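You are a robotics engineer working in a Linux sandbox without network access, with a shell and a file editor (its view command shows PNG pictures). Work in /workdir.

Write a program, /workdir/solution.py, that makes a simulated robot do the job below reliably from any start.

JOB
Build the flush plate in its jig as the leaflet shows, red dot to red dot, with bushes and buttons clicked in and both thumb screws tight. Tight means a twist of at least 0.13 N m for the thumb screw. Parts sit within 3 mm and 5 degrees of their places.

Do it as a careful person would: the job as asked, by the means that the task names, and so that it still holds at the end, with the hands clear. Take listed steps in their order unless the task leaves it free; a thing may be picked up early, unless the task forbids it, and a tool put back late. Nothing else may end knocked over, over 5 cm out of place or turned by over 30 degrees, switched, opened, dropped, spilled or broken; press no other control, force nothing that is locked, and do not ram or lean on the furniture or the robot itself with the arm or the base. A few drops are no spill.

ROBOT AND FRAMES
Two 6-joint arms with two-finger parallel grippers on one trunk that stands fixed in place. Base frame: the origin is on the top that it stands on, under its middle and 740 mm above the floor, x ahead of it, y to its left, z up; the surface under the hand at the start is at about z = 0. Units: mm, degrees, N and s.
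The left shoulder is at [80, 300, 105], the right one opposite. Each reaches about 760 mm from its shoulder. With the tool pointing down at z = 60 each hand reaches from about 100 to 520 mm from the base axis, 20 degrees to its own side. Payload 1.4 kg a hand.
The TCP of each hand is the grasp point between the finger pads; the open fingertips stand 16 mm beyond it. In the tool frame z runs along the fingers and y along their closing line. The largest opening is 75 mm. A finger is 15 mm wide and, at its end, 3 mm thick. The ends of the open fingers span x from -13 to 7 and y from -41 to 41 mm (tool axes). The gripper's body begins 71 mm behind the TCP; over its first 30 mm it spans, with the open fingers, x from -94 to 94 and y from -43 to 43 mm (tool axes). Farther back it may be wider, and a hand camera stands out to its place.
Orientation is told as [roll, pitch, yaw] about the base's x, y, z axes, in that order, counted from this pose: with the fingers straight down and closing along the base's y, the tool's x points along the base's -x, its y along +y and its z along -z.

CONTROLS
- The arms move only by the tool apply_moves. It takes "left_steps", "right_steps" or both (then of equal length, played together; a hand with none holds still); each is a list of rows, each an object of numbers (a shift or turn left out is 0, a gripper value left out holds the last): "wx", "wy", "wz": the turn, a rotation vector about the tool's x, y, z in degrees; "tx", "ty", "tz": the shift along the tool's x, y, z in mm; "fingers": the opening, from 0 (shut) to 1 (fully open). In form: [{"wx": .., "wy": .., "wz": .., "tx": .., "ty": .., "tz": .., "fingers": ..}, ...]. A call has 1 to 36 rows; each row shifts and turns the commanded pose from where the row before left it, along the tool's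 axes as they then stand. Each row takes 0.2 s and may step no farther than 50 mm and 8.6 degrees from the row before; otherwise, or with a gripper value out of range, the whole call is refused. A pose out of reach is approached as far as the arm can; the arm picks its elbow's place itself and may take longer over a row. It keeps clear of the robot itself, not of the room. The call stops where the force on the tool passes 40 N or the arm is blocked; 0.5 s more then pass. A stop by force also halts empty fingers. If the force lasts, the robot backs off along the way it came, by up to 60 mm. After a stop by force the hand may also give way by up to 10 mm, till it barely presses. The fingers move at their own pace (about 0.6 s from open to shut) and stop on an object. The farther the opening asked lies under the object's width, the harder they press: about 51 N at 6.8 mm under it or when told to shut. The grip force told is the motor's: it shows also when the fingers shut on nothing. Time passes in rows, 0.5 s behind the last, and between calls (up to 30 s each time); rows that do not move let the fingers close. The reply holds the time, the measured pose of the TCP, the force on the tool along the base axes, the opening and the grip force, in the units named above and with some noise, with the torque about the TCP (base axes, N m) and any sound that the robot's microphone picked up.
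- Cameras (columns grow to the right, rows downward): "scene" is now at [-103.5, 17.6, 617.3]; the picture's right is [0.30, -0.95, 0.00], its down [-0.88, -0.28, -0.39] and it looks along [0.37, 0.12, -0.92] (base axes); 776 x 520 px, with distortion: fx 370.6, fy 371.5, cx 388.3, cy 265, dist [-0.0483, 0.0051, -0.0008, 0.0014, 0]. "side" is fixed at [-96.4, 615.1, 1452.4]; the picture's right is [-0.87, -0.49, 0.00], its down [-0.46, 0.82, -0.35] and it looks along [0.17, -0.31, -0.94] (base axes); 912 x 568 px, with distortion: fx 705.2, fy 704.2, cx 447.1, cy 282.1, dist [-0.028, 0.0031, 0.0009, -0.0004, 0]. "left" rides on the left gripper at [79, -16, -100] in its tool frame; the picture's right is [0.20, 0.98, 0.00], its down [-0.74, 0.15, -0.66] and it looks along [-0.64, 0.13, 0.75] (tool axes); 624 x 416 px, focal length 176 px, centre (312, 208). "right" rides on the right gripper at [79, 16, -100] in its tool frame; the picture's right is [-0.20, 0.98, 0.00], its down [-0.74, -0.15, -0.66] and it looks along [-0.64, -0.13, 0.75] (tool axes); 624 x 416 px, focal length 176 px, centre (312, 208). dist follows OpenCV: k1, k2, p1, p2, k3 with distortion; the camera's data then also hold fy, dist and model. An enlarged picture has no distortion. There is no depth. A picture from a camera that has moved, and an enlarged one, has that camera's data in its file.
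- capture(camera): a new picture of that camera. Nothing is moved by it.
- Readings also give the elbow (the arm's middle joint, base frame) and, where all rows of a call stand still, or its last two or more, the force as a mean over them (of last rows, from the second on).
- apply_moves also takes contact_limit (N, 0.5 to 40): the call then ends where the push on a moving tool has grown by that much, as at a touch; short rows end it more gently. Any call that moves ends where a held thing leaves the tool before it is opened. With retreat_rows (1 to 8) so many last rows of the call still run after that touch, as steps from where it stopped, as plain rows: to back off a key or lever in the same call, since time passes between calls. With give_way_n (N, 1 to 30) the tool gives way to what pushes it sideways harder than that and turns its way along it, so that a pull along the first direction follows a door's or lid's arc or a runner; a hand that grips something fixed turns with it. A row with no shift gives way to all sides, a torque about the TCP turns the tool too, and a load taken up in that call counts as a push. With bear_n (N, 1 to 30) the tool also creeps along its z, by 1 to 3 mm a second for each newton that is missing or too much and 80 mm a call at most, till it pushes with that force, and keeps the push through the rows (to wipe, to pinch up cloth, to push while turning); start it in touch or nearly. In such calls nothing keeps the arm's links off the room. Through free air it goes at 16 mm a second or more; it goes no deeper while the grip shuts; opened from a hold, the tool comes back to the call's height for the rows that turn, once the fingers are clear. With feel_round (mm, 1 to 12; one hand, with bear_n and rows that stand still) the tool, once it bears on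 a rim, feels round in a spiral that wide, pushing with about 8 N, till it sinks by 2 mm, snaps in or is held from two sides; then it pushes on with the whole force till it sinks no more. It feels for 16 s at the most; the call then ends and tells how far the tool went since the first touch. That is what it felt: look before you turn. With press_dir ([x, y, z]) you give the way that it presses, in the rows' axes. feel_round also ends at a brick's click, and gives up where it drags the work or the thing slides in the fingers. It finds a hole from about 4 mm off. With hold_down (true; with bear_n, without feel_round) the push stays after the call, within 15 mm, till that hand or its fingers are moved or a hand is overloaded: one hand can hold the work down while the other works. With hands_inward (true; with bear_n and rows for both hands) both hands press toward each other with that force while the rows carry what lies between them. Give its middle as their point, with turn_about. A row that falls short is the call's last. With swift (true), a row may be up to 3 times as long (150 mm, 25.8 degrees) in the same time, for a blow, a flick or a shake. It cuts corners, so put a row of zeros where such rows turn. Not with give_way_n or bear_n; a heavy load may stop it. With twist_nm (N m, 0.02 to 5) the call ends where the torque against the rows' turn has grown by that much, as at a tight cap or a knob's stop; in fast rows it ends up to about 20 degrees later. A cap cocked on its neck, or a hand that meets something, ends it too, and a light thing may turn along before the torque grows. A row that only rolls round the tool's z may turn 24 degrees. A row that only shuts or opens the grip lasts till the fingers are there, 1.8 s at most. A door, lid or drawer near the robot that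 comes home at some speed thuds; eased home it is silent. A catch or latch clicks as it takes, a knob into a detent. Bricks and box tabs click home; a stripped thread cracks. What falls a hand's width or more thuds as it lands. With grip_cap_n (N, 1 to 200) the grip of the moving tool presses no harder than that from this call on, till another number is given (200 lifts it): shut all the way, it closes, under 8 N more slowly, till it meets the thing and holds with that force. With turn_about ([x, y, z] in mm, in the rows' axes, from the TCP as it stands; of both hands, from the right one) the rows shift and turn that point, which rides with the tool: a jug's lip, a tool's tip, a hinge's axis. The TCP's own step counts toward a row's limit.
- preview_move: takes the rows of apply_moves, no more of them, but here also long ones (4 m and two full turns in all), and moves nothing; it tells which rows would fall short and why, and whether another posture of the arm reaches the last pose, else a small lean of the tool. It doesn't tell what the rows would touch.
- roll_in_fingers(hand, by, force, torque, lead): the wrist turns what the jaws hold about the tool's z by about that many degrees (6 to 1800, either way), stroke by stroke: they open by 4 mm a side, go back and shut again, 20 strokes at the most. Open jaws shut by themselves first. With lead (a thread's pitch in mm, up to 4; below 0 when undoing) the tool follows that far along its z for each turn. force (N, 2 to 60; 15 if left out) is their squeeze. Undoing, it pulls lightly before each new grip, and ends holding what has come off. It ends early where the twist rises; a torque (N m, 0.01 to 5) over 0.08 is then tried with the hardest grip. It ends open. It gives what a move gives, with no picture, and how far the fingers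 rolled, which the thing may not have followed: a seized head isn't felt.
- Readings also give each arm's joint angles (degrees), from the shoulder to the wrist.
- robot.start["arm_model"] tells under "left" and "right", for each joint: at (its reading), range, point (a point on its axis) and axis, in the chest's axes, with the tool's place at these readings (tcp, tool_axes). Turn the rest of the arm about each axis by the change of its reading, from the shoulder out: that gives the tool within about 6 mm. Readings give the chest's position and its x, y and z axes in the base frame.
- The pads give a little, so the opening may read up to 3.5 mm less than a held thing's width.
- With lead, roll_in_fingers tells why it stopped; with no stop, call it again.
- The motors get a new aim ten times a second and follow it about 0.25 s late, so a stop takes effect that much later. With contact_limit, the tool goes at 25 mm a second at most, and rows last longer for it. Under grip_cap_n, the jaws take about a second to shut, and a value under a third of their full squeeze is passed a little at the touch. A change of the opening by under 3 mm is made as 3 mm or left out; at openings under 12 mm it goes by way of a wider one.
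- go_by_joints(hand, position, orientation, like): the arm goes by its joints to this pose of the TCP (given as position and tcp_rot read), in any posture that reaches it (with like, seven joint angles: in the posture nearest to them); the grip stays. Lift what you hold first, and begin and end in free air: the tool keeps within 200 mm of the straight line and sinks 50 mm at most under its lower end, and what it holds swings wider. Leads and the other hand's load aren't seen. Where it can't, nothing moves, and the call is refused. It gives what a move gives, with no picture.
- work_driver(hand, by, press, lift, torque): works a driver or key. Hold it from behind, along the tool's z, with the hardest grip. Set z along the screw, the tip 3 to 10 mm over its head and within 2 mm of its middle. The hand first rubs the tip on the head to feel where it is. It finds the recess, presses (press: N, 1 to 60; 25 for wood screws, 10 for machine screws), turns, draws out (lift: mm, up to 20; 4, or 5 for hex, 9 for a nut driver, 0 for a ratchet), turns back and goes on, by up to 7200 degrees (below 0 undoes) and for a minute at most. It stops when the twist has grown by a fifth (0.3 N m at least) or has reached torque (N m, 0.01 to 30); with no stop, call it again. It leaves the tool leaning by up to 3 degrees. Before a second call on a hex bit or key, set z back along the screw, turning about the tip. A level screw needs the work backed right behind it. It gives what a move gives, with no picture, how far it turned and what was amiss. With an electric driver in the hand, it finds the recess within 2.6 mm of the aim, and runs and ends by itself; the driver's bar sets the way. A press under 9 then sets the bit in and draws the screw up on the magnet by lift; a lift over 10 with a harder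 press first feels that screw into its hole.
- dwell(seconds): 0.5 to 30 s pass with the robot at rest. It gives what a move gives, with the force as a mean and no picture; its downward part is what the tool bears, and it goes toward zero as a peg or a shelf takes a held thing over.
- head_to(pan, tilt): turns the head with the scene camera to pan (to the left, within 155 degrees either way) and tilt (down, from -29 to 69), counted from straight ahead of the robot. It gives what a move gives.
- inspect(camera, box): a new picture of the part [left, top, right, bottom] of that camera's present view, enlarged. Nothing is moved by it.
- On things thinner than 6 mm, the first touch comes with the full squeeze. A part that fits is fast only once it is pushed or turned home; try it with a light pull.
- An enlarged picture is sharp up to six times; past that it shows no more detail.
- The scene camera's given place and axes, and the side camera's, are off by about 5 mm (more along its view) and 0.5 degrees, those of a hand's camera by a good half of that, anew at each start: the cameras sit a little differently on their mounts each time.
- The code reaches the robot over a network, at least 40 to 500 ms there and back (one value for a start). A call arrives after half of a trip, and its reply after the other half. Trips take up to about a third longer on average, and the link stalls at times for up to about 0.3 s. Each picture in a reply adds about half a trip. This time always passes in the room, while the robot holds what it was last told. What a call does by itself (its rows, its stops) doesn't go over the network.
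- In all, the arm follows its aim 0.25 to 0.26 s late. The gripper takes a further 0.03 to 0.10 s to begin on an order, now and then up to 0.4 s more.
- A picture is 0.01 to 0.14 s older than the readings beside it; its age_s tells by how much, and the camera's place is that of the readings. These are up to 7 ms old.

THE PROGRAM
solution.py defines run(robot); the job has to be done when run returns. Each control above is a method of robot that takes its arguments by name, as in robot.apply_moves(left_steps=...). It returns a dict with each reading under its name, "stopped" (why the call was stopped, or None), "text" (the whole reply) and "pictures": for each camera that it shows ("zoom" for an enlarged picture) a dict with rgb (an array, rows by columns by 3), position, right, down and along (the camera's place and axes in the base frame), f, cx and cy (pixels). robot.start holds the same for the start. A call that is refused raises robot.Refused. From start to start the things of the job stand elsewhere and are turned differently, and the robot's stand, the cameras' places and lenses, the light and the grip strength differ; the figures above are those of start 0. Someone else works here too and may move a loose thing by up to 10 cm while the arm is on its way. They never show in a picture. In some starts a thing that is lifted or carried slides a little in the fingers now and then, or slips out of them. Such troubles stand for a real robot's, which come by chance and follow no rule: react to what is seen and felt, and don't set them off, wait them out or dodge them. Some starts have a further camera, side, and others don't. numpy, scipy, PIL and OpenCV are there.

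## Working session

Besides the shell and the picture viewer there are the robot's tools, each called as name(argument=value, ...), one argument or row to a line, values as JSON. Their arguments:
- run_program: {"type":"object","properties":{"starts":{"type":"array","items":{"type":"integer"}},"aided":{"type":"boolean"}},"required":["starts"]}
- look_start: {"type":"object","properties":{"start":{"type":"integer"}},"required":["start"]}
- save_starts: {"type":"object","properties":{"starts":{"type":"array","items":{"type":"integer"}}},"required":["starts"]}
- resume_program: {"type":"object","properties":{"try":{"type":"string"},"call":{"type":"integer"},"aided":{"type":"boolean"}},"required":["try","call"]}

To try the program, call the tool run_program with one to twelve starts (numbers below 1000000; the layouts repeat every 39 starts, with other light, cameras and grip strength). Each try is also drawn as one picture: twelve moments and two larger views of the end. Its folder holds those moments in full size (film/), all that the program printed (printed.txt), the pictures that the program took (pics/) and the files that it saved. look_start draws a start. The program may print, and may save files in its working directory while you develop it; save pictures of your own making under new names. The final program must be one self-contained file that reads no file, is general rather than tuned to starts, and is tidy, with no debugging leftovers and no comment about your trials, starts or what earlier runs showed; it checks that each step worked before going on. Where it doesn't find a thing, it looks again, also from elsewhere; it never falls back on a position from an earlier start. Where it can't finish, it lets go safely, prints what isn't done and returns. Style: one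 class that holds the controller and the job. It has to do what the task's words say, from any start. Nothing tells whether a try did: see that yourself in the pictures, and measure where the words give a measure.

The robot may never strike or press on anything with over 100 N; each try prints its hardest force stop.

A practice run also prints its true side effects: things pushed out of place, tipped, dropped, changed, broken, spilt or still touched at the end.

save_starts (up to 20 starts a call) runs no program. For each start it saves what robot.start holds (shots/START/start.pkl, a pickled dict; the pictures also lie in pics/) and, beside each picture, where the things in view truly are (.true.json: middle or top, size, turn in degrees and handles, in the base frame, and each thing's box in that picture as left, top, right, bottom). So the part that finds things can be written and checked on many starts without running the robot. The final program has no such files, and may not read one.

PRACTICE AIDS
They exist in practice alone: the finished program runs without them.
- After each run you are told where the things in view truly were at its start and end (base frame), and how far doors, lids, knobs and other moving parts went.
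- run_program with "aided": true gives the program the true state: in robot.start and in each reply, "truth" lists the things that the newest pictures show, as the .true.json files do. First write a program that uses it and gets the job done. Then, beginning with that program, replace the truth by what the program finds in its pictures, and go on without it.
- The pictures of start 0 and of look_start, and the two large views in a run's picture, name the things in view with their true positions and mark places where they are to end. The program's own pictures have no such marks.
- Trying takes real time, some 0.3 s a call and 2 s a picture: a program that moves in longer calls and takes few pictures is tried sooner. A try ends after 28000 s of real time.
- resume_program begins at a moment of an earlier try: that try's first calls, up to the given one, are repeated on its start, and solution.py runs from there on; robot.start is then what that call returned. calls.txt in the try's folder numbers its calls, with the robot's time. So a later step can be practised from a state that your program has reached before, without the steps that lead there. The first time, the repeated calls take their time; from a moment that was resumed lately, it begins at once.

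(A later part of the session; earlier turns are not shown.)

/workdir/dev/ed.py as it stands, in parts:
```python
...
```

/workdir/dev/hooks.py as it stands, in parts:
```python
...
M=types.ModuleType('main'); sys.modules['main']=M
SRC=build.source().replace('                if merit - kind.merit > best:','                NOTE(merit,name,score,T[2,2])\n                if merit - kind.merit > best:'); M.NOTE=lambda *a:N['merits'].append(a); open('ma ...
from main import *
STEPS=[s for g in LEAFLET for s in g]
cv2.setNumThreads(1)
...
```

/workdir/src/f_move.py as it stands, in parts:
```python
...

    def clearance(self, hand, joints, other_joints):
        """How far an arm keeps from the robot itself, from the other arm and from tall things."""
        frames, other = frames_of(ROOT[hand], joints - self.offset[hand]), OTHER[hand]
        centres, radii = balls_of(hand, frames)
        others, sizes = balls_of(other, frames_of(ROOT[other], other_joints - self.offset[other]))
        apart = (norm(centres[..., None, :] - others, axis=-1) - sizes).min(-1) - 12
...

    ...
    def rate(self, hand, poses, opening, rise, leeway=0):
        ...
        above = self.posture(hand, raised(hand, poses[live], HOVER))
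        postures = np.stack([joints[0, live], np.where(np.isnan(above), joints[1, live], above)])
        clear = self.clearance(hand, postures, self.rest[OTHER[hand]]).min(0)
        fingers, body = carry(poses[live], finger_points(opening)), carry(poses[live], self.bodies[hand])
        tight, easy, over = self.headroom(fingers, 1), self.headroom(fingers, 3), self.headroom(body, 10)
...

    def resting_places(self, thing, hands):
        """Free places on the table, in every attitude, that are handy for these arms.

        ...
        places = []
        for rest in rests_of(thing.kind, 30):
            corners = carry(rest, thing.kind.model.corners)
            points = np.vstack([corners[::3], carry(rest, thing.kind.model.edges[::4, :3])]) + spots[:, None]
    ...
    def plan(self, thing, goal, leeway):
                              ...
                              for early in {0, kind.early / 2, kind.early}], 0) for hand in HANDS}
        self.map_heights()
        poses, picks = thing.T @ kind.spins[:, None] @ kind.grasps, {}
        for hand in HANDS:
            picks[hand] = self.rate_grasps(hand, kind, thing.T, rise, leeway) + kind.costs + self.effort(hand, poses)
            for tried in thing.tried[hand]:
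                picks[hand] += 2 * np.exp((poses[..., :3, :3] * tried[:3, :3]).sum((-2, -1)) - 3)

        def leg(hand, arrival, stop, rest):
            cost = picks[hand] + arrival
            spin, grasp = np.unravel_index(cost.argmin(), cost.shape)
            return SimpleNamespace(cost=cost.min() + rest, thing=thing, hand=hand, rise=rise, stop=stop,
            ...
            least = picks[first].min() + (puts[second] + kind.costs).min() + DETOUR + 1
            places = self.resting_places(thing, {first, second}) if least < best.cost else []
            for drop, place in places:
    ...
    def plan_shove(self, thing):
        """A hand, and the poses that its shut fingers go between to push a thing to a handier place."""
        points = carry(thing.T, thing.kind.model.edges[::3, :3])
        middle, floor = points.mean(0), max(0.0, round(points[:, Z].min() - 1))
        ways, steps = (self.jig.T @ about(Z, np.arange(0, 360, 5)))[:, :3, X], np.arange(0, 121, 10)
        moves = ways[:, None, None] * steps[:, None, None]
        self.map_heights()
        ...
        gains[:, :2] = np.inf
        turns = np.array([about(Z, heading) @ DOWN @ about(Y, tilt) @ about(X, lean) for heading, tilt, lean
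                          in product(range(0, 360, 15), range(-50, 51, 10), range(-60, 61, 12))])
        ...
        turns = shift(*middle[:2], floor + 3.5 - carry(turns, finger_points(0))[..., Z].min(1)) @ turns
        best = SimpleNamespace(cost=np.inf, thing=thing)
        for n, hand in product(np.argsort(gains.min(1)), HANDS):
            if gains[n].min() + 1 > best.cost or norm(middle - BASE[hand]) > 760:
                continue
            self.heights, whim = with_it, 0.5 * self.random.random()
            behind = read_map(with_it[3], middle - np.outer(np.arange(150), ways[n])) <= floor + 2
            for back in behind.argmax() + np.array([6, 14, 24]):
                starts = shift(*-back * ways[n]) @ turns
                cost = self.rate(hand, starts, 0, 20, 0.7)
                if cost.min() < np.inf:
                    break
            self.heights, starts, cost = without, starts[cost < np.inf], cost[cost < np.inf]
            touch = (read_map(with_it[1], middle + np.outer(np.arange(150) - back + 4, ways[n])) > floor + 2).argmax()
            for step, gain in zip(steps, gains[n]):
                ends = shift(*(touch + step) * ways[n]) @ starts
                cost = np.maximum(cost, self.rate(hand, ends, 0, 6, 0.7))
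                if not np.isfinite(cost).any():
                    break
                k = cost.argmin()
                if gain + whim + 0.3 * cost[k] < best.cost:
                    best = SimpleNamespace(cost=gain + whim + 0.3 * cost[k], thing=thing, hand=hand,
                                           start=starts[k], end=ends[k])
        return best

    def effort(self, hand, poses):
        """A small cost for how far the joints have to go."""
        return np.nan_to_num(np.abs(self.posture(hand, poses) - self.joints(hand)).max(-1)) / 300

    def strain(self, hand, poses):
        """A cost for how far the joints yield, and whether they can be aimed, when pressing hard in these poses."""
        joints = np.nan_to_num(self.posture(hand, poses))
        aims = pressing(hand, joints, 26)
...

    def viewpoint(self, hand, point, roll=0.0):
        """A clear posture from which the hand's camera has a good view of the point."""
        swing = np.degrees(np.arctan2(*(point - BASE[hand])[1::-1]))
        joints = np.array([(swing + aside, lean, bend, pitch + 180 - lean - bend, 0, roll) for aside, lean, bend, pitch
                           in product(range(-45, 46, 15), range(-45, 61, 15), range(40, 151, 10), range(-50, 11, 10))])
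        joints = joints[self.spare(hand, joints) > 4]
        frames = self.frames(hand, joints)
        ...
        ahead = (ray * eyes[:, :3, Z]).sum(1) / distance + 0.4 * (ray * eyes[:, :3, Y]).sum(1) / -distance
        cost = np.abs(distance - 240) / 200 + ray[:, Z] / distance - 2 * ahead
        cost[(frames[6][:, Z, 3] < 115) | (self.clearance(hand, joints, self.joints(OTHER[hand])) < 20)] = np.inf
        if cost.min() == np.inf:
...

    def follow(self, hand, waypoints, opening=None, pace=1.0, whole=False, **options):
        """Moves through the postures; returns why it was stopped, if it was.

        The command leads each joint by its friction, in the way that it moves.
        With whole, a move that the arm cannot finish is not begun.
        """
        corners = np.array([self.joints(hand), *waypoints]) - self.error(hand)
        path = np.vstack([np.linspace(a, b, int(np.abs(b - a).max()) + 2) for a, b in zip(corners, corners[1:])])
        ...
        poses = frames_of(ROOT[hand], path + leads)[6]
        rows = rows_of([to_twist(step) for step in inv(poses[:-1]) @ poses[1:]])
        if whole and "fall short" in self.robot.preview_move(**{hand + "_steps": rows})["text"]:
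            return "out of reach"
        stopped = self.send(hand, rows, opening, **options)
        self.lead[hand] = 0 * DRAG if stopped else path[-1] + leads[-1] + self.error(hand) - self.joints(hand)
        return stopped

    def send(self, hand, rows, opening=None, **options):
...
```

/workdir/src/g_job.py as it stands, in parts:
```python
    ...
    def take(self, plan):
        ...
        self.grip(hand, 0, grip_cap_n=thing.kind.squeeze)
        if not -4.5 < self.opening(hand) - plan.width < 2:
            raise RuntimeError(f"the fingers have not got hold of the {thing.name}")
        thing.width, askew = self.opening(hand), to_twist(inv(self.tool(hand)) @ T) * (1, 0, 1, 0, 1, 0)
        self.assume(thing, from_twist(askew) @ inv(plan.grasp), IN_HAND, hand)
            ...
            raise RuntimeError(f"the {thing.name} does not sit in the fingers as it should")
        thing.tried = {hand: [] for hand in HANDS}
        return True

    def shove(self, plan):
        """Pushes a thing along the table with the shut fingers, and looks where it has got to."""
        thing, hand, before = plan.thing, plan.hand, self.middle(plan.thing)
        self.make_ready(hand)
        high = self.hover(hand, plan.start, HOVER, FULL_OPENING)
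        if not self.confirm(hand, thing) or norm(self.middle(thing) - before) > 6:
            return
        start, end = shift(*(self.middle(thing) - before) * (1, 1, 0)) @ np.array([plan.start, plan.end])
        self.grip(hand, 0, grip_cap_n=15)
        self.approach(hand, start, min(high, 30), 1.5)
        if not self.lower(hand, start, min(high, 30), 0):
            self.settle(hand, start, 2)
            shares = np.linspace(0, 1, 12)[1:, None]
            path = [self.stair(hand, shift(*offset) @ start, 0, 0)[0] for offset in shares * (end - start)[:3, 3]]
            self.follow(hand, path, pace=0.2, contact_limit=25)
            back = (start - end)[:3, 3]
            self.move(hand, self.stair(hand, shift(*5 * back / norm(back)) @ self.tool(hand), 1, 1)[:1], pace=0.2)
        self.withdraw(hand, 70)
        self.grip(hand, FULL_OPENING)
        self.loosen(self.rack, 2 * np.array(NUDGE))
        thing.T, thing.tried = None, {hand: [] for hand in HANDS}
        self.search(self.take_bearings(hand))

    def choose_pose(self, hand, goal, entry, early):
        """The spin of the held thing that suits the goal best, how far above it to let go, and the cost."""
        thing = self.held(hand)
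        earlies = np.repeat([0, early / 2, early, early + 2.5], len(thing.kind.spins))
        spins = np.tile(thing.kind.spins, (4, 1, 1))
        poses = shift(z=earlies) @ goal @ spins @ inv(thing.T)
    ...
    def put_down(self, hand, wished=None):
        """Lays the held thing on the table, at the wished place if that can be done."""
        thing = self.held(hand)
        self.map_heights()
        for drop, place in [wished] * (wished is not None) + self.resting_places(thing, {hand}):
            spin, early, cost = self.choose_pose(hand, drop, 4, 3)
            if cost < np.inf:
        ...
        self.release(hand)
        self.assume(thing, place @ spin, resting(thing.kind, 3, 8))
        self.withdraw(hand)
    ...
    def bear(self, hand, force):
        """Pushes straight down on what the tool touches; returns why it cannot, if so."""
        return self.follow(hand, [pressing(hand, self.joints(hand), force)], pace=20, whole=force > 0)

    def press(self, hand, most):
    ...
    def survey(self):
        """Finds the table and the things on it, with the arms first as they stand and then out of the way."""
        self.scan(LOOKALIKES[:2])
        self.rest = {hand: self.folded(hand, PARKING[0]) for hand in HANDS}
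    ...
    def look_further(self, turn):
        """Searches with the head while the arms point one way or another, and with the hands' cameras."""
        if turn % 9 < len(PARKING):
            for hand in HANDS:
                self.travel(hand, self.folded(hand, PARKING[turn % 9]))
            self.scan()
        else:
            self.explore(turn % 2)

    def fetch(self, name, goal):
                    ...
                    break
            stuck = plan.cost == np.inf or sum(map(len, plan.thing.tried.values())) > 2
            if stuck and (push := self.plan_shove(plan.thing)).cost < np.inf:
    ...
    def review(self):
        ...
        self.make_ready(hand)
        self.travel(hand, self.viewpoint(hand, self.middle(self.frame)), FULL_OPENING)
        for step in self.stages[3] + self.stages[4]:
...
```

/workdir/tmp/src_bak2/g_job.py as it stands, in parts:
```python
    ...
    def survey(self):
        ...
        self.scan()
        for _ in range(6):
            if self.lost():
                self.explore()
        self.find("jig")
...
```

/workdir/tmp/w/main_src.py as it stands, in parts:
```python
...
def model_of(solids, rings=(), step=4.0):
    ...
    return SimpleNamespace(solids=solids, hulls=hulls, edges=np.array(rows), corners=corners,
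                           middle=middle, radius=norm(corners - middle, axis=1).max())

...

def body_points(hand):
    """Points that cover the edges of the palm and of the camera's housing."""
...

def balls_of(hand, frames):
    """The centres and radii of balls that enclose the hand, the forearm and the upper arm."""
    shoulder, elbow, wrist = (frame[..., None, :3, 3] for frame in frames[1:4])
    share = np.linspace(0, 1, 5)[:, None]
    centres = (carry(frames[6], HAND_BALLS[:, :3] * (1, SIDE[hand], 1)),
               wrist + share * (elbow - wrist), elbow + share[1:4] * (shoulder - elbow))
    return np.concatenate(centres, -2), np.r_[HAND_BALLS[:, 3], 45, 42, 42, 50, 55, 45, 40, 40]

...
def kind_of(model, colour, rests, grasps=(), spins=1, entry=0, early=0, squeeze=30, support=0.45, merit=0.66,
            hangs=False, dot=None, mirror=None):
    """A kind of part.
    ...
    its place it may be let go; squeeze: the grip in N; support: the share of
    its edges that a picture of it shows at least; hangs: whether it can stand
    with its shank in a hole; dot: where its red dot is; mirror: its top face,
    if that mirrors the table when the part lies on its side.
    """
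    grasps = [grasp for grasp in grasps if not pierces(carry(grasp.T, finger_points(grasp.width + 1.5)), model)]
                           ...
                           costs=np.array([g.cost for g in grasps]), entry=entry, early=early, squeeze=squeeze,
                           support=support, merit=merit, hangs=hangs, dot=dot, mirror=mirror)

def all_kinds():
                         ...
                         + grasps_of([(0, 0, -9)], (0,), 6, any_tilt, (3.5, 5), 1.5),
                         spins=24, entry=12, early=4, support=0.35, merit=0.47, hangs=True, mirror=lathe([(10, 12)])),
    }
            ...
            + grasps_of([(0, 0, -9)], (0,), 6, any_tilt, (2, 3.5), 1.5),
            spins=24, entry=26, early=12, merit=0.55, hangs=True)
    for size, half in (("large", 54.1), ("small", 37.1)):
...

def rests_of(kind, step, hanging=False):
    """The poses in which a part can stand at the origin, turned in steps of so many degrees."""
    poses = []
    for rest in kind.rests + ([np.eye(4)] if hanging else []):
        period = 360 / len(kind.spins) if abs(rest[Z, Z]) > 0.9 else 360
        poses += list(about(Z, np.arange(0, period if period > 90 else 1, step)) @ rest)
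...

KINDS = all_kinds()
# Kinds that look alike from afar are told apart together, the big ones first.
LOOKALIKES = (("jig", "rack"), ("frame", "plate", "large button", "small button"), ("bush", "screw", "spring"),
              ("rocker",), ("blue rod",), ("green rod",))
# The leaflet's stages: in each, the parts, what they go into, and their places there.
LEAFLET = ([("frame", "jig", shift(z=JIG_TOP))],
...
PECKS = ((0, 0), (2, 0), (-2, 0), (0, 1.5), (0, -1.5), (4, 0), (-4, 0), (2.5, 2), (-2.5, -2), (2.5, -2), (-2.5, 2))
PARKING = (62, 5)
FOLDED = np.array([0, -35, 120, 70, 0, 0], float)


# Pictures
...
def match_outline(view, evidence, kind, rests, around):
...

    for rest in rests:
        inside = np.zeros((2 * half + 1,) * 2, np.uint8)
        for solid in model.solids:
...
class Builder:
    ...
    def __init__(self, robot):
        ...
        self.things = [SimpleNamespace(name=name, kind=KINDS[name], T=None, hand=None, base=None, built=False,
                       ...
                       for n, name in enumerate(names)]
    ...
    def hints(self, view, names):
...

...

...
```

```bash
cd /workdir; grep -E "recognise" runs/040_start119/log.txt | awk '$0 ~ /\[ *1[2-7][0-9]\. +-3[2-6][0-9]\.\]/' | cut -c1-170 | head -12; ls runs/040_start119 | head -20; sed -n '/^\[218[0-9]/,/^\[2199/p' runs/040_start119/log.txt | cut -c1-150 | tail -12
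mkdir -p tmp/w; cd tmp/w; cat > s1.py <<'E'
import sys; sys.path.insert(0,'/workdir/dev')
from replay import *
run='040_start119'
D=dumps(run); print(list(D))
b=blank(2); restore(b,D[min(D)])
b.map_heights(); h=b.heights[1][::5,::5]
s=np.exp(-2*b.searched)
im=np.dstack([(b.room<40)*120,s*255*(b.table>0),np.clip(h*5.,0,255)+(h>0)*60]).clip(0,255).astype(np.uint8)
cv2.circle(im,(int((138-CORNER[0])/5),int((-345-CORNER[1])/5)),2,(255,255,255),-1)
im=im.transpose(1,0,2)[::-1,::-1]
cv2.imwrite('/workdir/v/m.png',cv2.resize(im,None,fx=2.5,fy=2.5,interpolation=cv2.INTER_NEAREST))
E
python3 s1.py
```

```text
[ 236  246.8] recognise 236 [ 164. -322.] bush -> None  spring:0.41(0.49,0) screw:0.41(0.38,-1) spring:0.39(0.49,1)
[1017 1131.5] recognise 1017 [ 168. -340.] bush -> None  spring:0.50(0.38,0) bush:0.41(0.29,0) spring:0.37(0.31,1)
[1709 1879.7] recognise 1709 [ 168. -340.] bush -> None  bush:0.42(0.30,0) spring:0.40(0.33,1) spring:0.33(0.40,0)
[2024 2219.7] recognise 2024 [ 166. -338.] bush -> None  spring:0.48(0.40,0) spring:0.40(0.33,1) bush:0.32(0.30,0)
[2199 2410.1] recognise 2199 [ 160. -336.] bush -> bush [ 154.7 -333.     8.1] tilt 0.5 yaw -2.9 bush:0.68(0.42,1) bush:0.47(0.43,-1) spring:0.42(0.46,1)
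c112.pkl
c139.pkl
c203.pkl
calls.txt
crash.pkl
film
film.png
log.txt
main_src.py
o
pics
printed.txt
rec.pkl
solution.py
[2192 2396.8] recognise 2192 [ 406. -440.] bush -> None  spring:0.47(0.21,0) spring:0.43(0.21,0)
[2193 2396.8] recognise 2193 [ 396. -192.] bush -> None  spring:0.41(0.21,0) spring:0.39(0.21,0) spring:0.31(0.25,0)
[2194 2396.8] recognise 2194 [  90. -190.] bush -> None  spring:0.37(0.41,0) spring:0.35(0.41,0) spring:0.35(0.42,0)
[2195 2396.8]   apply r 13  f=75 -> [128.5 -51.2 142.4] F [ 0.6 -2.4 -0.1] w 74.9 0.2  
[2196 2406.7] see r jig  OK sup 0.73 seen 0.84 chi 4.4 d [ 6.7  0.6  3.1 -0.2 -1.1  0.3] [ 310.6 -299.2    0.7] tilt 0.1 yaw -87.4
[2196 2406.7] see r rack  NO sup 0.00 seen 0.00 chi 0.0 d [0. 0. 0. 0. 0. 0.] [ 295.5 -620.7   -0.2] tilt 0.4 yaw -87.4
[2196 2406.7] see r frame  OK sup 0.35 seen 0.59 chi 7.0 d [-0.7  0.8 -1.   0.2 -0.1 -0.1] [ 310.9 -299.1   18. ] tilt 0.3 yaw -87.5
[2197 2406.7]   apply r 11  f=75 -> [ 237.7 -283.9  151.9] F [0.5 1.1 0.5] w 74.9 0.1  
[2198 2410.1] see r jig  OK sup 0.87 seen 0.75 chi 3.0 d [ 4.4 -2.1 -1.2 -0.3 -0.5 -0.2] [ 310.6 -299.3    0.6] tilt 0.1 yaw -87.4
[2198 2410.1] see r rack  OK sup 0.92 seen 0.92 chi 2.4 d [ 0.1  0.4 -1.1  0.1  0.2  0.1] [ 295.4 -620.7   -0.2] tilt 0.4 yaw -87.4
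[2198 2410.1] see r frame  OK sup 0.74 seen 0.93 chi 0.8 d [ 0.3 -0.1 -0.  -0.   0.   0. ] [ 310.9 -299.1   18. ] tilt 0.3 yaw -87.5
[2199 2410.1] recognise 2199 [ 160. -336.] bush -> bush [ 154.7 -333.     8.1] tilt 0.5 yaw -2.9 bush:0.68(0.42,1) bush:0.47(0.43,-1) spring:0.42(0.46
[112, 139, 203]
```

View /workdir/v/m.png

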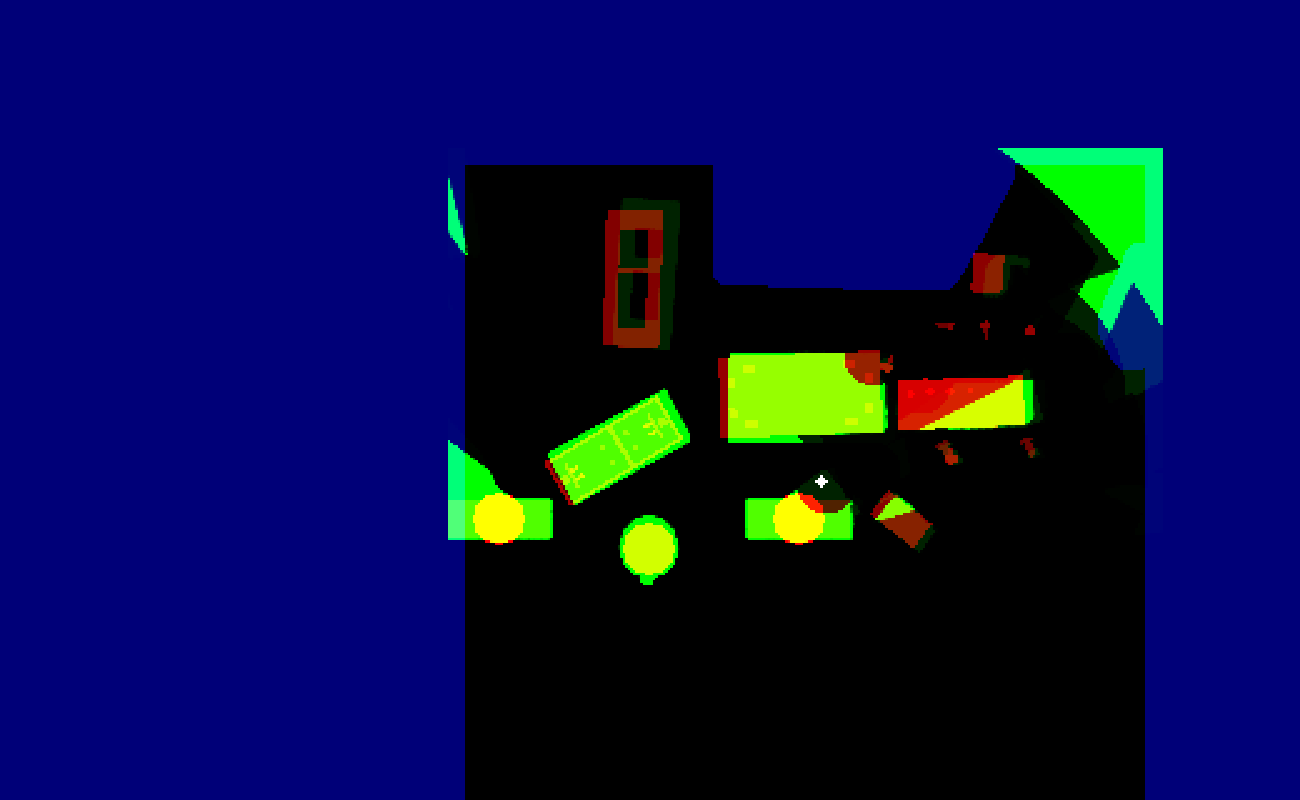

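```bash
cd /workdir/tmp/w; cat > s2.py <<'E'
import sys; sys.path.insert(0,'/workdir/dev')
from replay import *
run='040_start119'
D=dumps(run); P=pictures(run)
b=blank(2); restore(b,D[min(D)])
p=np.array([138,-345,8.]); k=0
for n in sorted(P):
    if n>440: break
    reply,f,cam,pic=P[n]
    if cam=='scene' or pic['f']>180: continue
    v=view_at(b,P,n); u=project(v,p); 
    if (u>0).all() and (u<v.size).all() and ((p-v.eye[:3,3])@v.eye[:3,2])>0:
        cov=b.covered(v,np.inf); print(n,cam,v.eye[:3,3],u,'covered',cov[int(u[1]),int(u[0])],'range',b.in_range(v,p),b.joints(cam).round())
        im=v.im.copy(); im[cov]=im[cov]*.7+np.array([0,0,70]); cv2.circle(im,tuple(u.astype(int)),16,(0,255,255),1); cv2.imwrite(f'e{k}.png',im); k+=1
E
python3 s2.py; python3 /workdir/dev/mont.py m 2 1 e0.png e1.png e2.png e3.png; python3 -c "
import sys; sys.path.insert(0,'/workdir/dev')
from lay import things
print([(u['name'],u['centre']) for u in things(2) if 'bush' in u['name']])"
```

```text
60 right [ 281.6 -245.7  253.4] [178.8 152.6] covered False range True [-17. -13. 108.  75.  -0. -65.]
184 right [ 295.  -167.4  194.7] [189.7 211.4] covered False range True [  2.  -3. 115.  68.   1. -75.]
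202 right [ 298.6 -164.   180.6] [188.5 213.2] covered False range True [  3.  -1. 115.  67.  -1. -77.]
263 left [ 217.4 -123.8  142.7] [142.   70.4] covered False range True [-67.  45.  50.  45.  -0.   0.]
267 left [ 373.8 -108.   163.6] [203.2 226.2] covered True range False [-64.  45.  52.  41.  -5. -66.]
271 left [ 301.8 -100.2  138.6] [150.  154.6] covered False range False [-64.  45.  52.  41.  -6. -31.]
297 left [ 51.2 148.9 236.2] [299.1 285.1] covered False range False [-84.  -0. 102.  76.  -6.  -0.]
346 left [  9.2 -12.5 254.3] [375.7 192.4] covered False range True [-95.  29.  54.  76.  -6.  -1.]
[('guide bush', [405.0, -785.0, 9.0])]
```

View /workdir/v/m.png

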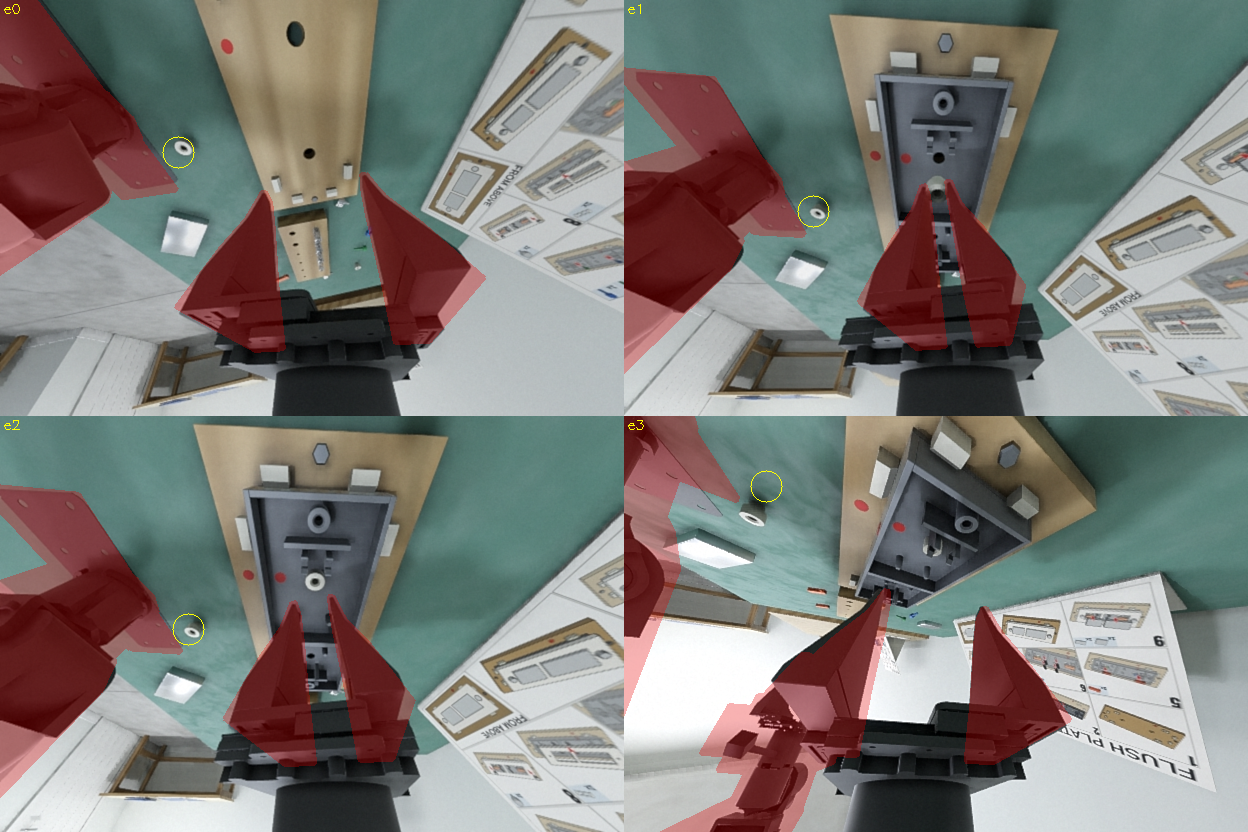

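```bash
cd /workdir; rm -rf tmp/src_bak4; cp -r src tmp/src_bak4; cat > tmp/e7.py <<'E'
import sys; sys.path.insert(0,'/workdir/dev')
from ed import sub
# opening-dependent balls
sub('''def balls_of(hand, frames):
''','''def balls_of(hand, frames, opening=FULL_OPENING):
''')
sub('''    centres = (carry(frames[6], HAND_BALLS[:, :3] * (1, SIDE[hand], 1)),
               wrist + share * (elbow - wrist), elbow + share[1:4] * (shoulder - elbow))
''','''    balls = HAND_BALLS[:, :3] * (1, SIDE[hand], 1)
    balls[:4, Y] -= np.sign(balls[:4, Y]) * (FULL_OPENING - opening) / 2
    centres = carry(frames[6], balls), wrist + share * (elbow - wrist), elbow + share[1:4] * (shoulder - elbow)
''')
sub('def clearance(self, hand, joints, other_joints):','def clearance(self, hand, joints, other_joints, opening=FULL_OPENING):')
sub('''        centres, radii = balls_of(hand, frames)
        others''','''        centres, radii = balls_of(hand, frames, opening)
        others''')
sub('''        postures = np.stack([joints[0, live], np.where(np.isnan(above), joints[1, live], above)])
        clear = self.clearance(hand, postures, self.rest[OTHER[hand]]).min(0)
''','''        above, parked = np.where(np.isnan(above), joints[1, live], above), self.rest[OTHER[hand]]
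        clear = np.minimum(self.clearance(hand, joints[0, live], parked, opening), self.clearance(hand, above, parked))
''')
# rows and the preview
sub('''    def follow(self, hand, waypoints, opening=None, pace=1.0, whole=False, **options):
        """Moves through the postures; returns why it was stopped, if it was.

        The command leads each joint by its friction, in the way that it moves.
        With whole, a move that the arm cannot finish is not begun.
        """
''','''    def rows_through(self, hand, waypoints, pace=1.0):
        """The rows that go through the postures, and the joint readings that they end by asking for.

        The command leads each joint by its friction, in the way that it moves.
        """
''')
sub('''        rows = rows_of([to_twist(step) for step in inv(poses[:-1]) @ poses[1:]])
        if whole and "fall short" in self.robot.preview_move(**{hand + "_steps": rows})["text"]:
            return "out of reach"
        stopped = self.send(hand, rows, opening, **options)
        self.lead[hand] = 0 * DRAG if stopped else path[-1] + leads[-1] + self.error(hand) - self.joints(hand)
        return stopped
''','''        return rows_of([to_twist(step) for step in inv(poses[:-1]) @ poses[1:]]), path[-1] + leads[-1]

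    def reaches(self, hand, waypoints):
        """Whether the robot would go all the way through the postures."""
        rows = self.rows_through(hand, waypoints)[0]
        return "fall short" not in self.robot.preview_move(**{hand + "_steps": rows[:36]})["text"]

    def follow(self, hand, waypoints, opening=None, pace=1.0, **options):
        """Moves through the postures; returns why it was stopped, if it was."""
        rows, asked = self.rows_through(hand, waypoints, pace)
        stopped = self.send(hand, rows, opening, **options)
        self.lead[hand] = 0 * DRAG if stopped else asked + self.error(hand) - self.joints(hand)
        return stopped
''')
sub('''        return self.follow(hand, [pressing(hand, self.joints(hand), force)], pace=20, whole=force > 0)
''','''        aim = [pressing(hand, self.joints(hand), force)]
        return self.follow(hand, aim, pace=20) if force == 0 or self.reaches(hand, aim) else "out of reach"
''')
# take
sub('''        self.map_heights()
        if self.rate(hand, (thing.T @ plan.grasp)[None], min(plan.width + 4, FULL_OPENING), plan.rise, 1.5) == np.inf:
            return False
        openings = np.minimum(plan.width + np.array([24, 18, 14, 11, 9, 7, 5]), FULL_OPENING)
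        opening = next((opening for opening in openings
                        if self.headroom(carry(thing.T @ plan.grasp, finger_points(opening)), 3) > 0), openings[-1])
        low = min(high, 5 - self.headroom(carry(thing.T @ plan.grasp, finger_points(0)), 3))
        self.move(hand, self.stair(hand, thing.T @ plan.grasp, high, low), opening, 0.6)
        if not self.sight(hand, thing):
''','''        T, openings = thing.T @ plan.grasp, np.minimum(plan.width + np.array([24, 18, 14, 11, 9, 7, 5]), FULL_OPENING)
        self.map_heights(thing)
        if self.rate(hand, T[None], openings[-1], plan.rise, 1.5) == np.inf:
            return False
        self.map_heights()
        opening = next((opening for opening in openings if self.headroom(carry(T, finger_points(opening)), 3) > 0
                        and self.clearance(hand, self.posture(hand, T), self.joints(OTHER[hand]), opening) > 5),
                       openings[-1])
        low = min(high, 5 - self.headroom(carry(T, finger_points(0)), 3))
        self.grip(hand, opening)
        if not self.reaches(hand, self.stair(hand, T, high, 0)):
            return False
        self.move(hand, self.stair(hand, T, high, low), pace=0.6)
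        if not self.sight(hand, thing):
''')
sub('''        if not -4.5 < self.opening(hand) - plan.width < 2:
            raise''','''        if not -4.5 < self.opening(hand) - plan.width < 2:
            thing.T = None
            raise''')
sub('''        thing.tried = {hand: [] for hand in HANDS}
        return True
''','''        thing.tried, thing.peg = {hand: [] for hand in HANDS}, None
        return True
''')
sub('resting(thing.kind, 3, 8))','resting(thing.kind, 6, 12))')
# springs only on pegs that have not been emptied
sub('''block=n, width=0.0, tried={hand: [] for hand in HANDS})
                       for n, name in enumerate(names)]
''','''block=n, width=0.0, peg=None, tried={hand: [] for hand in HANDS})
                       for n, name in enumerate(names)]
        for spring, peg in zip(self.missing("spring"), RACK_PEGS):
            spring.peg = shift(*peg, RACK_TOP)
''')
sub('''                        for spring, (x, y) in zip(self.missing("spring"), RACK_PEGS):
                            self.assume(spring, shift(x, y, RACK_TOP), resting(spring.kind, 1, 0.1), base=thing)
''','''                        for spring in (spring for spring in self.missing("spring") if spring.peg is not None):
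                            self.assume(spring, spring.peg, resting(spring.kind, 1, 0.1), base=thing)
''')
# shove
s=open('/workdir/src/f_move.py').read()
a=s.index('        turns = np.array([about(Z, heading) @ DOWN @ about(Y, tilt) @ about(X, lean)'); z=s.index('    def effort(self')
s=s[:a]+'''        best = SimpleNamespace(cost=np.inf, thing=thing)
        for n, hand, (opening, rolls, extra) in product(np.argsort(gains.min(1)), HANDS, PUSHERS):
            if gains[n].min() + extra + 0.5 > best.cost or norm(middle - BASE[hand]) > 760:
                continue
            way = pose((*middle[:2], floor), turns[n, :3, :3])
            ahead = carry(inv(way), points)
            pushers = pushers_for(opening, rolls, ahead[:, Z].max())
            rear = ahead[np.abs(ahead[:, Y]) < 10, X].min()
            self.heights = with_it
            for gap in (4, 10, 20):
                starts = way @ shift(rear - gap) @ pushers
                cost = self.rate(hand, starts, opening, 20, 0.7) + self.staleness(thing, hand, starts)
                if cost.min() < np.inf:
                    break
            self.heights, starts, cost = without, starts[cost < np.inf], cost[cost < np.inf]
            for step, gain in zip(steps, gains[n] + extra):
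                ends = shift(*(gap + step) * ways[n]) @ starts
                cost = np.maximum(cost, self.rate(hand, ends, opening, 6, 0.7))
                if not np.isfinite(cost).any():
                    break
                if gain + 0.3 * cost.min() < best.cost:
                    best = SimpleNamespace(cost=gain + 0.3 * cost.min(), thing=thing, hand=hand, opening=opening,
                                           start=starts[cost.argmin()], end=ends[cost.argmin()])
        return best

    @staticmethod
    def staleness(thing, hand, poses):
        """A cost for how much the poses are like those in which the hand has tried its luck on the thing."""
        return sum(2 * np.exp((poses[..., :3, :3] * tried[:3, :3]).sum((-2, -1)) - 3) for tried in thing.tried[hand])

'''+s[z:]
open('/workdir/src/f_move.py','w').write(s)
sub('''        ways, steps = (self.jig.T @ about(Z, np.arange(0, 360, 5)))[:, :3, X], np.arange(0, 121, 10)
''','''        turns = about(Z, np.degrees(np.arctan2(self.jig.T[Y, X], self.jig.T[X, X])) + np.arange(0, 360, 5))
        ways, steps = turns[:, :3, X], np.arange(0, 121, 10)
''')
sub('''            picks[hand] = self.rate_grasps(hand, kind, thing.T, rise, leeway) + kind.costs + self.effort(hand, poses)
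            for tried in thing.tried[hand]:
                picks[hand] += 2 * np.exp((poses[..., :3, :3] * tried[:3, :3]).sum((-2, -1)) - 3)
''','''            picks[hand] = (self.rate_grasps(hand, kind, thing.T, rise, leeway) + kind.costs
                           + self.effort(hand, poses) + self.staleness(thing, hand, poses))
''')
sub('"""A hand, and the poses that its shut fingers go between to push a thing to a handier place."""','"""A hand, and the poses that it goes between to push a thing to a handier place."""')
sub('''def body_points(hand):''','''def pushers_for(opening, rolls, height):
    """Tool poses in which the fingers, just clear of the floor, push along x on a thing that begins at the origin."""
    turns = np.array([about(Y, slant) @ about(X, lean) @ DOWN @ about(Z, roll)
                      for slant, lean, roll in product(range(-60, 61, 10), range(-60, 61, 12), rolls)])
    turns = turns[turns[:, Z, Z] < -0.45]
    points = carry(turns, finger_points(opening))
    lowest = points[..., Z].min(1)
    section = np.where(points[..., Z:] < lowest[:, None, None] + max(height - 3, 4), points, np.nan)
    low, high = np.nanmin(section, 1), np.nanmax(section, 1)
    return shift(-high[:, X], -(low + high)[:, Y] / 2, 3 - lowest) @ turns


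def body_points(hand):''')
sub('''PARKING = (62, 5)
''','''PARKING = (62, 5)
# Pushing with the edges of both fingers or with the back of one: the opening, the tool's rolls and a cost.
PUSHERS = ((8, (0, 180), 0), (0, (90, 270), 0.5))
''')
s=open('/workdir/src/g_job.py').read()
a=s.index('    def shove(self, plan):'); z=s.index('    def choose_pose(')
s=s[:a]+'''    def shove(self, plan):
        """Pushes a thing along the table with the finger tips, and looks where it has got to."""
        thing, hand, before = plan.thing, plan.hand, self.middle(plan.thing)
        thing.tried[hand].append(plan.start)
        self.make_ready(hand)
        high = self.hover(hand, plan.start, HOVER, FULL_OPENING)
        if not self.confirm(hand, thing) or norm(self.middle(thing) - before) > 6:
            thing.tried[hand].pop()
            return
        start, push = shift(*(self.middle(thing) - before) * (1, 1, 0)) @ plan.start, (plan.end - plan.start)[:3, 3]
        self.grip(hand, plan.opening, grip_cap_n=15)
        if not self.reaches(hand, self.stair(hand, start, high, 0)):
            return
        self.approach(hand, start, min(high, 30), 1.5)
        self.lower(hand, start, min(high, 30), 0)
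        self.settle(hand, start, 2)
        path = [self.stair(hand, shift(*share * push) @ start, 0, 0)[0] for share in np.linspace(0, 1, 12)[1:]]
        self.follow(hand, path, pace=0.2, contact_limit=30)
        self.move(hand, self.stair(hand, shift(*-5 * push / norm(push)) @ self.tool(hand), 1, 1)[:1], pace=0.2)
        self.withdraw(hand, 70)
        self.grip(hand, FULL_OPENING)
        self.loosen(self.rack, 2 * np.array(NUDGE))
        thing.T = None
        self.search(self.take_bearings(hand))
        if thing.T is None or norm(self.middle(thing) - before) > 8:
            thing.tried = {hand: [] for hand in HANDS}

'''+s[z:]
open('/workdir/src/g_job.py','w').write(s)
sub('sum(map(len, plan.thing.tried.values())) > 2','sum(map(len, plan.thing.tried.values())) % 4 == 3')
# laying down as held
sub('def resting_places(self, thing, hands):\n        """Free places on the table, in every attitude, that are handy for these arms.',
    'def resting_places(self, thing, hands, rests):\n        """Free places on the table, in these attitudes, that are handy for these arms.')
sub('        for rest in rests_of(thing.kind, 30):\n','        for rest in rests:\n')
sub('self.resting_places(thing, {first, second}) if','self.resting_places(thing, {first, second}, rests_of(kind, 30)) if')
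sub('''        """Lays the held thing on the table, at the wished place if that can be done."""
        thing = self.held(hand)
        self.map_heights()
        for drop, place in [wished] * (wished is not None) + self.resting_places(thing, {hand}):
''','''        """Lays the held thing on the table: at the wished place if that can be done, at worst as it is held."""
        thing, places = self.held(hand), [wished] * (wished is not None)
        self.map_heights()
        as_held = about(Z, np.arange(0, 360, 30)) @ set_down(thing.kind.model, self.where(thing))
        for rests in (rests_of(thing.kind, 30), as_held):
            places += self.resting_places(thing, {hand}, rests)
        for drop, place in places:
''')
# viewpoints
sub('''    def viewpoint(self, hand, point, roll=0.0):
        """A clear posture from which the hand's camera has a good view of the point."""
        swing = np.degrees(np.arctan2(*(point - BASE[hand])[1::-1]))
        joints = np.array([(swing + aside, lean, bend, pitch + 180 - lean - bend, 0, roll) for aside, lean, bend, pitch
                           in product(range(-45, 46, 15), range(-45, 61, 15), range(40, 151, 10), range(-50, 11, 10))])
''','''    def viewpoint(self, hand, point, *rolls):
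        """A clear posture, with one of these rolls, from which the hand's camera has a good view of the point."""
        swing = np.degrees(np.arctan2(*(point - BASE[hand])[1::-1]))
        choices = product(range(-60, 61, 15), range(-45, 61, 15), range(40, 151, 10), range(-50, 11, 10), rolls)
        joints = np.array([(swing + aside, lean, bend, pitch + 180 - lean - bend, 0, roll)
                           for aside, lean, bend, pitch, roll in choices])
''')
sub('''        cost = np.abs(distance - 240) / 200 + ray[:, Z] / distance - 2 * ahead
''','''        cost = np.abs(distance - 240) / 200 + ray[:, Z] / distance - 2 * ahead + np.abs(joints[:, 5]) / 600
        cost += from_segment(BASE[hand], eyes[:, :3, 3], point) < 75
''')
sub('self.viewpoint(hand, point), FULL_OPENING)','self.viewpoint(hand, point, 0, 45, -45, 90, -90), FULL_OPENING)')
sub('self.viewpoint(hand, self.middle(self.frame)), FULL_OPENING)','self.viewpoint(hand, self.middle(self.frame), 0), FULL_OPENING)')
# recognising
sub('''middle=middle, radius=norm(corners - middle, axis=1).max())''','''middle=middle, radius=norm(corners - middle, axis=1).max(), rings=rings)''')
sub('''LOOKALIKES = (("jig", "rack"), ("frame", "plate", "large button", "small button"), ("bush", "screw", "spring"),
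              ("rocker",), ("blue rod",), ("green rod",))
''','''BIG = (("jig", "rack"), ("frame", "plate", "large button", "small button"))
SMALL = (("rocker",), ("blue rod",), ("green rod",), ("bush", "screw", "spring"))
''')
sub('def search(self, view, groups=LOOKALIKES):','def search(self, view, groups=BIG + SMALL):')
sub('def scan(self, groups=LOOKALIKES):','def scan(self, groups):')
sub('self.scan(LOOKALIKES[:2])','self.scan(BIG)')
sub('''        if turn % 9 < len(PARKING):
            for hand in HANDS:
                self.travel(hand, self.folded(hand, PARKING[turn % 9]))
            self.scan()
        else:
            self.explore(turn % 2)
''','''        self.leniency = 0.06 * (turn > 4)
        if turn % 9 < len(PARKING):
            for hand in HANDS:
                self.travel(hand, self.folded(hand, PARKING[turn % 9]))
            for groups in (BIG, SMALL):
                if any(map(self.missing, sum(groups, ()))):
                    self.scan(groups)
        else:
            self.explore(turn % 2)
        self.leniency = 0.0
''')
sub('''        self.calibrated, self.clicked, self.suspects = set(), False, []
''','''        self.calibrated, self.clicked, self.suspects, self.leniency = set(), False, [], 0.0
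''')
sub('merit=0.47, hangs=True, mirror','merit=0.53, hangs=True, leans=True, mirror')
sub('spins=24, entry=26, early=12, merit=0.55, hangs=True)','spins=24, entry=26, early=12, merit=0.55, hangs=True, leans=True)')
sub('''            hangs=False, dot=None, mirror=None):''','''            hangs=False, leans=False, dot=None, mirror=None):''')
sub('''    its edges that a picture of it shows at least; hangs: whether it can stand
    with its shank in a hole; dot: where its red dot is; mirror: its top face,
    if that mirrors the table when the part lies on its side.
''','''    its edges that a picture of it shows at least; merit: how well a picture
    has to fit it to be recognised; hangs, leans: whether it can stand with its
    shank in a hole, or on its tip against an edge; dot: where its red dot is;
    mirror: its top face, if that mirrors the table when it lies on its side.
''')
sub('merit=merit, hangs=hangs, dot=dot','merit=merit, hangs=hangs, leans=leans, dot=dot')
sub('''def rests_of(kind, step, hanging=False):
    """The poses in which a part can stand at the origin, turned in steps of so many degrees."""
    poses = []
    for rest in kind.rests + ([np.eye(4)] if hanging else []):
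''','''def rests_of(kind, step, hole=False, edge=False):
    """The poses in which a part can stand at the origin, turned in steps of so many degrees.

    There are more of them if a hole or an edge is at hand.
    """
    rests, poses = kind.rests + [np.eye(4)] * (kind.hangs and hole), []
    for rest in rests + [set_down(kind.model, about(Y, tilt)) for tilt in (35, 55) if kind.leans and edge]:
''')
sub('''KINDS = all_kinds()
''','''def first_doubt(kind, T):
    """The doubt of a part that has just been found at T, where it may be leaning on something."""
    return (50, 50, 1.5, 10, 10, 30) if 0.4 < T[Z, Z] < 0.95 else resting(kind)


KINDS = all_kinds()
''')
sub('''        best, found, likeness = 0.0, (None, None), 0.0
        for point, name in product(self.supports(view, hint), names):
''','''        best, found, likeness = 0.0, (None, None), 0.0
        points = self.supports(view, hint)
        holes = [carry(thing.T, [ring[:3]])[0] for thing in self.known() for ring in thing.kind.model.rings
                 if thing.kind.model.radius > 100 and not thing.hand]
        for point, name in product(points, names):
''')
sub('''            rests = shift(z=level) @ rests_of(kind, 6 if kind.model.radius > 100 else 10, kind.hangs and level > 0)
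''','''            hole = any(norm(point - (0, 0, 8) - centre) < 14 for centre in holes)
            rests = shift(z=level) @ rests_of(kind, 6 if kind.model.radius > 100 else 10, hole, point is not points[-1])
''')
sub('''                self.assume(guess, T, resting(kind))
''','''                self.assume(guess, T, first_doubt(kind, T))
''')
sub('''                if merit - kind.merit > best:
                    best, found = merit - kind.merit, (name, T @ from_twist((fit.gain @ fit.x)[self.blocks["guess"]]))
''','''                if merit > kind.merit - self.leniency and merit - kind.merit / 2 > best:
                    best = merit - kind.merit / 2
                    found = name, T @ from_twist((fit.gain @ fit.x)[self.blocks["guess"]])
''')
sub('''                    self.assume(thing, T, resting(thing.kind))
''','''                    self.assume(thing, T, first_doubt(thing.kind, T))
''')
# the leaflet's mask
sub('''        for _ in range(6):
            tall = cv2.dilate(tall, disc(20)) & solid
''','''        for within in [cv2.morphologyEx(solid, cv2.MORPH_OPEN, disc(100))] * 4 + [solid] * 2:
            tall = cv2.dilate(tall, disc(20)) & within
''')
sub('(read_map(self.room, grid, CELL) > 15)','(read_map(self.room, grid, CELL) > 4)')
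E
python3 tmp/e7.py && sed -i "s/'                if merit - kind.merit > best:','                NOTE(merit,name,score,T\[2,2\])\\\\n                if merit - kind.merit > best:'/'                if merit > kind.merit','                NOTE(merit,name,score,T[2,2])\\\\n                if merit > kind.merit'/" dev/hooks.py && grep -n "NOTE(merit" dev/hooks.py | cut -c1-200; cd tmp/w; timeout 550 python3 /workdir/dev/off2.py 040_start126 040_start141 040_start139 040_start154 040_start136 2>&1 | cut -c1-260
```

```text
5:SRC=build.source().replace('                if merit > kind.merit','                NOTE(merit,name,score,T[2,2])\n                if merit > kind.merit'); M.NOTE=lambda *a:N['merits'].append(a); op
9 [194. 182.] fra:l2 bus:l1 bus:r3 blu:l6 gre:l13l5 roc:r6l1 roc:r15*r3 spr:l1 spr:l1 spr:r1 spr:r1 pla:l4 scr:r8l5 scr:r7r4 lar:l1 sma:r2
WHY 141 blue rod [129. 289.   6.] tilt 81.6 yaw -96.4 room 432.0  l r=70 spare 26 n560 clear -10 tight 2.4 over 21 all 0 r r=593 spare 66 n87 clear -22 tight 1.0 over -16 all 0
  SHOVE blue rod left 4.5 [123.2 328.2  18.6] [  24.6 -121.5    0. ] tilt 36 [  2.  -2. 144.  74.  -6. -82.] 4s
24 [288. 290.] fra:l3 bus:l1 bus:l1 blu:Sl7 gre:l9l5 roc:l3 roc:l10 spr:l1 spr:l1 spr:l1 spr:l1 pla:l6 scr:r7l2 scr:r7r2 lar:l1 sma:r6
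WHY 139 plate [718. 388.   7.] tilt 0.0 yaw -117.2 room 240.0  l r=664 spare -4 r r=952 spare -99
  SHOVE plate left 10.1 [615.2 268.5  19.5] [15.6 18.3  0. ] tilt 32 [-5. 48. 63. 41. 16. 47.] 4s
WHY 139 plate [726. 397.   7.] tilt 0.0 yaw -117.2 room 244.0  l r=673 spare -5 r r=964 spare -99
  SHOVE plate left 10.5 [623.5 276.8  18. ] [15.6 18.3  0. ] tilt 40 [-9. 57. 49. 50. 33. 51.] 3s
WHY 139 plate [734. 406.   7.] tilt 0.0 yaw -117.2 room 252.0  l r=682 spare -99 r r=976 spare -99
  SHOVE plate left 11.0 [643.1 279.6  18.9] [13.9 19.6  0. ] tilt 41 [-6. 52. 60. 35. 27. 49.] 3s
WHY 139 plate [740. 416.   7.] tilt 0.0 yaw -117.2 room 261.0  l r=690 spare -99 r r=988 spare -99
  SHOVE plate left 11.3 [650.  289.3  18.9] [13.9 19.6  0. ] tilt 41 [-5. 53. 57. 36. 26. 48.] 3s
WHY 139 plate [747. 426.   7.] tilt 0.0 yaw -117.2 room 270.0  l r=699 spare -99 r r=1000 spare -99
  SHOVE plate left 11.7 [657.  299.1  18.9] [13.9 19.6  0. ] tilt 41 [-4. 55. 54. 37. 25. 46.] 3s
22 [409. 197.] fra:l3 bus:l1 bus:l1 blu:l10l6 gre:l10l4 roc:l3 roc:l4 spr:l1 spr:l1 spr:l1 spr:l1 pla:SSSSS scr:l7l4 scr:r8r4 lar:l6l1 sma:l2
37 [248. 326.] fra:l2 bus:l1 bus:l7l1 blu:l10l4 gre:l10l6 roc:l4 roc:l7 spr:l1 spr:l1 spr:l1 spr:l1 pla:l10 scr:r7l2 scr:r7r2 lar:l1 sma:l1
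WHY 136 screw [261. 101.  11.] tilt 90.3 yaw 145.2 room 300.0  l r=283 spare 49 n209 clear 126 tight -14.7 over 45 all 0 r r=449 spare 41 n324 clear 136 tight -8.5 over 45 all 0
  SHOVE screw left 1.3 [286.3 100.9  18.6] [-83.7   7.1   0. ] tilt 20 [-43.   4. 124.  35.  12.  37.] 0s
19 [295. 281.] fra:l2 bus:l1 bus:l5l1 blu:r9l4 gre:l8l6 roc:l4 roc:r4l3 spr:l0 spr:l1 spr:l1 spr:l1 pla:l9 scr:l6 scr:Sl7l4 lar:l4 sma:l2
```

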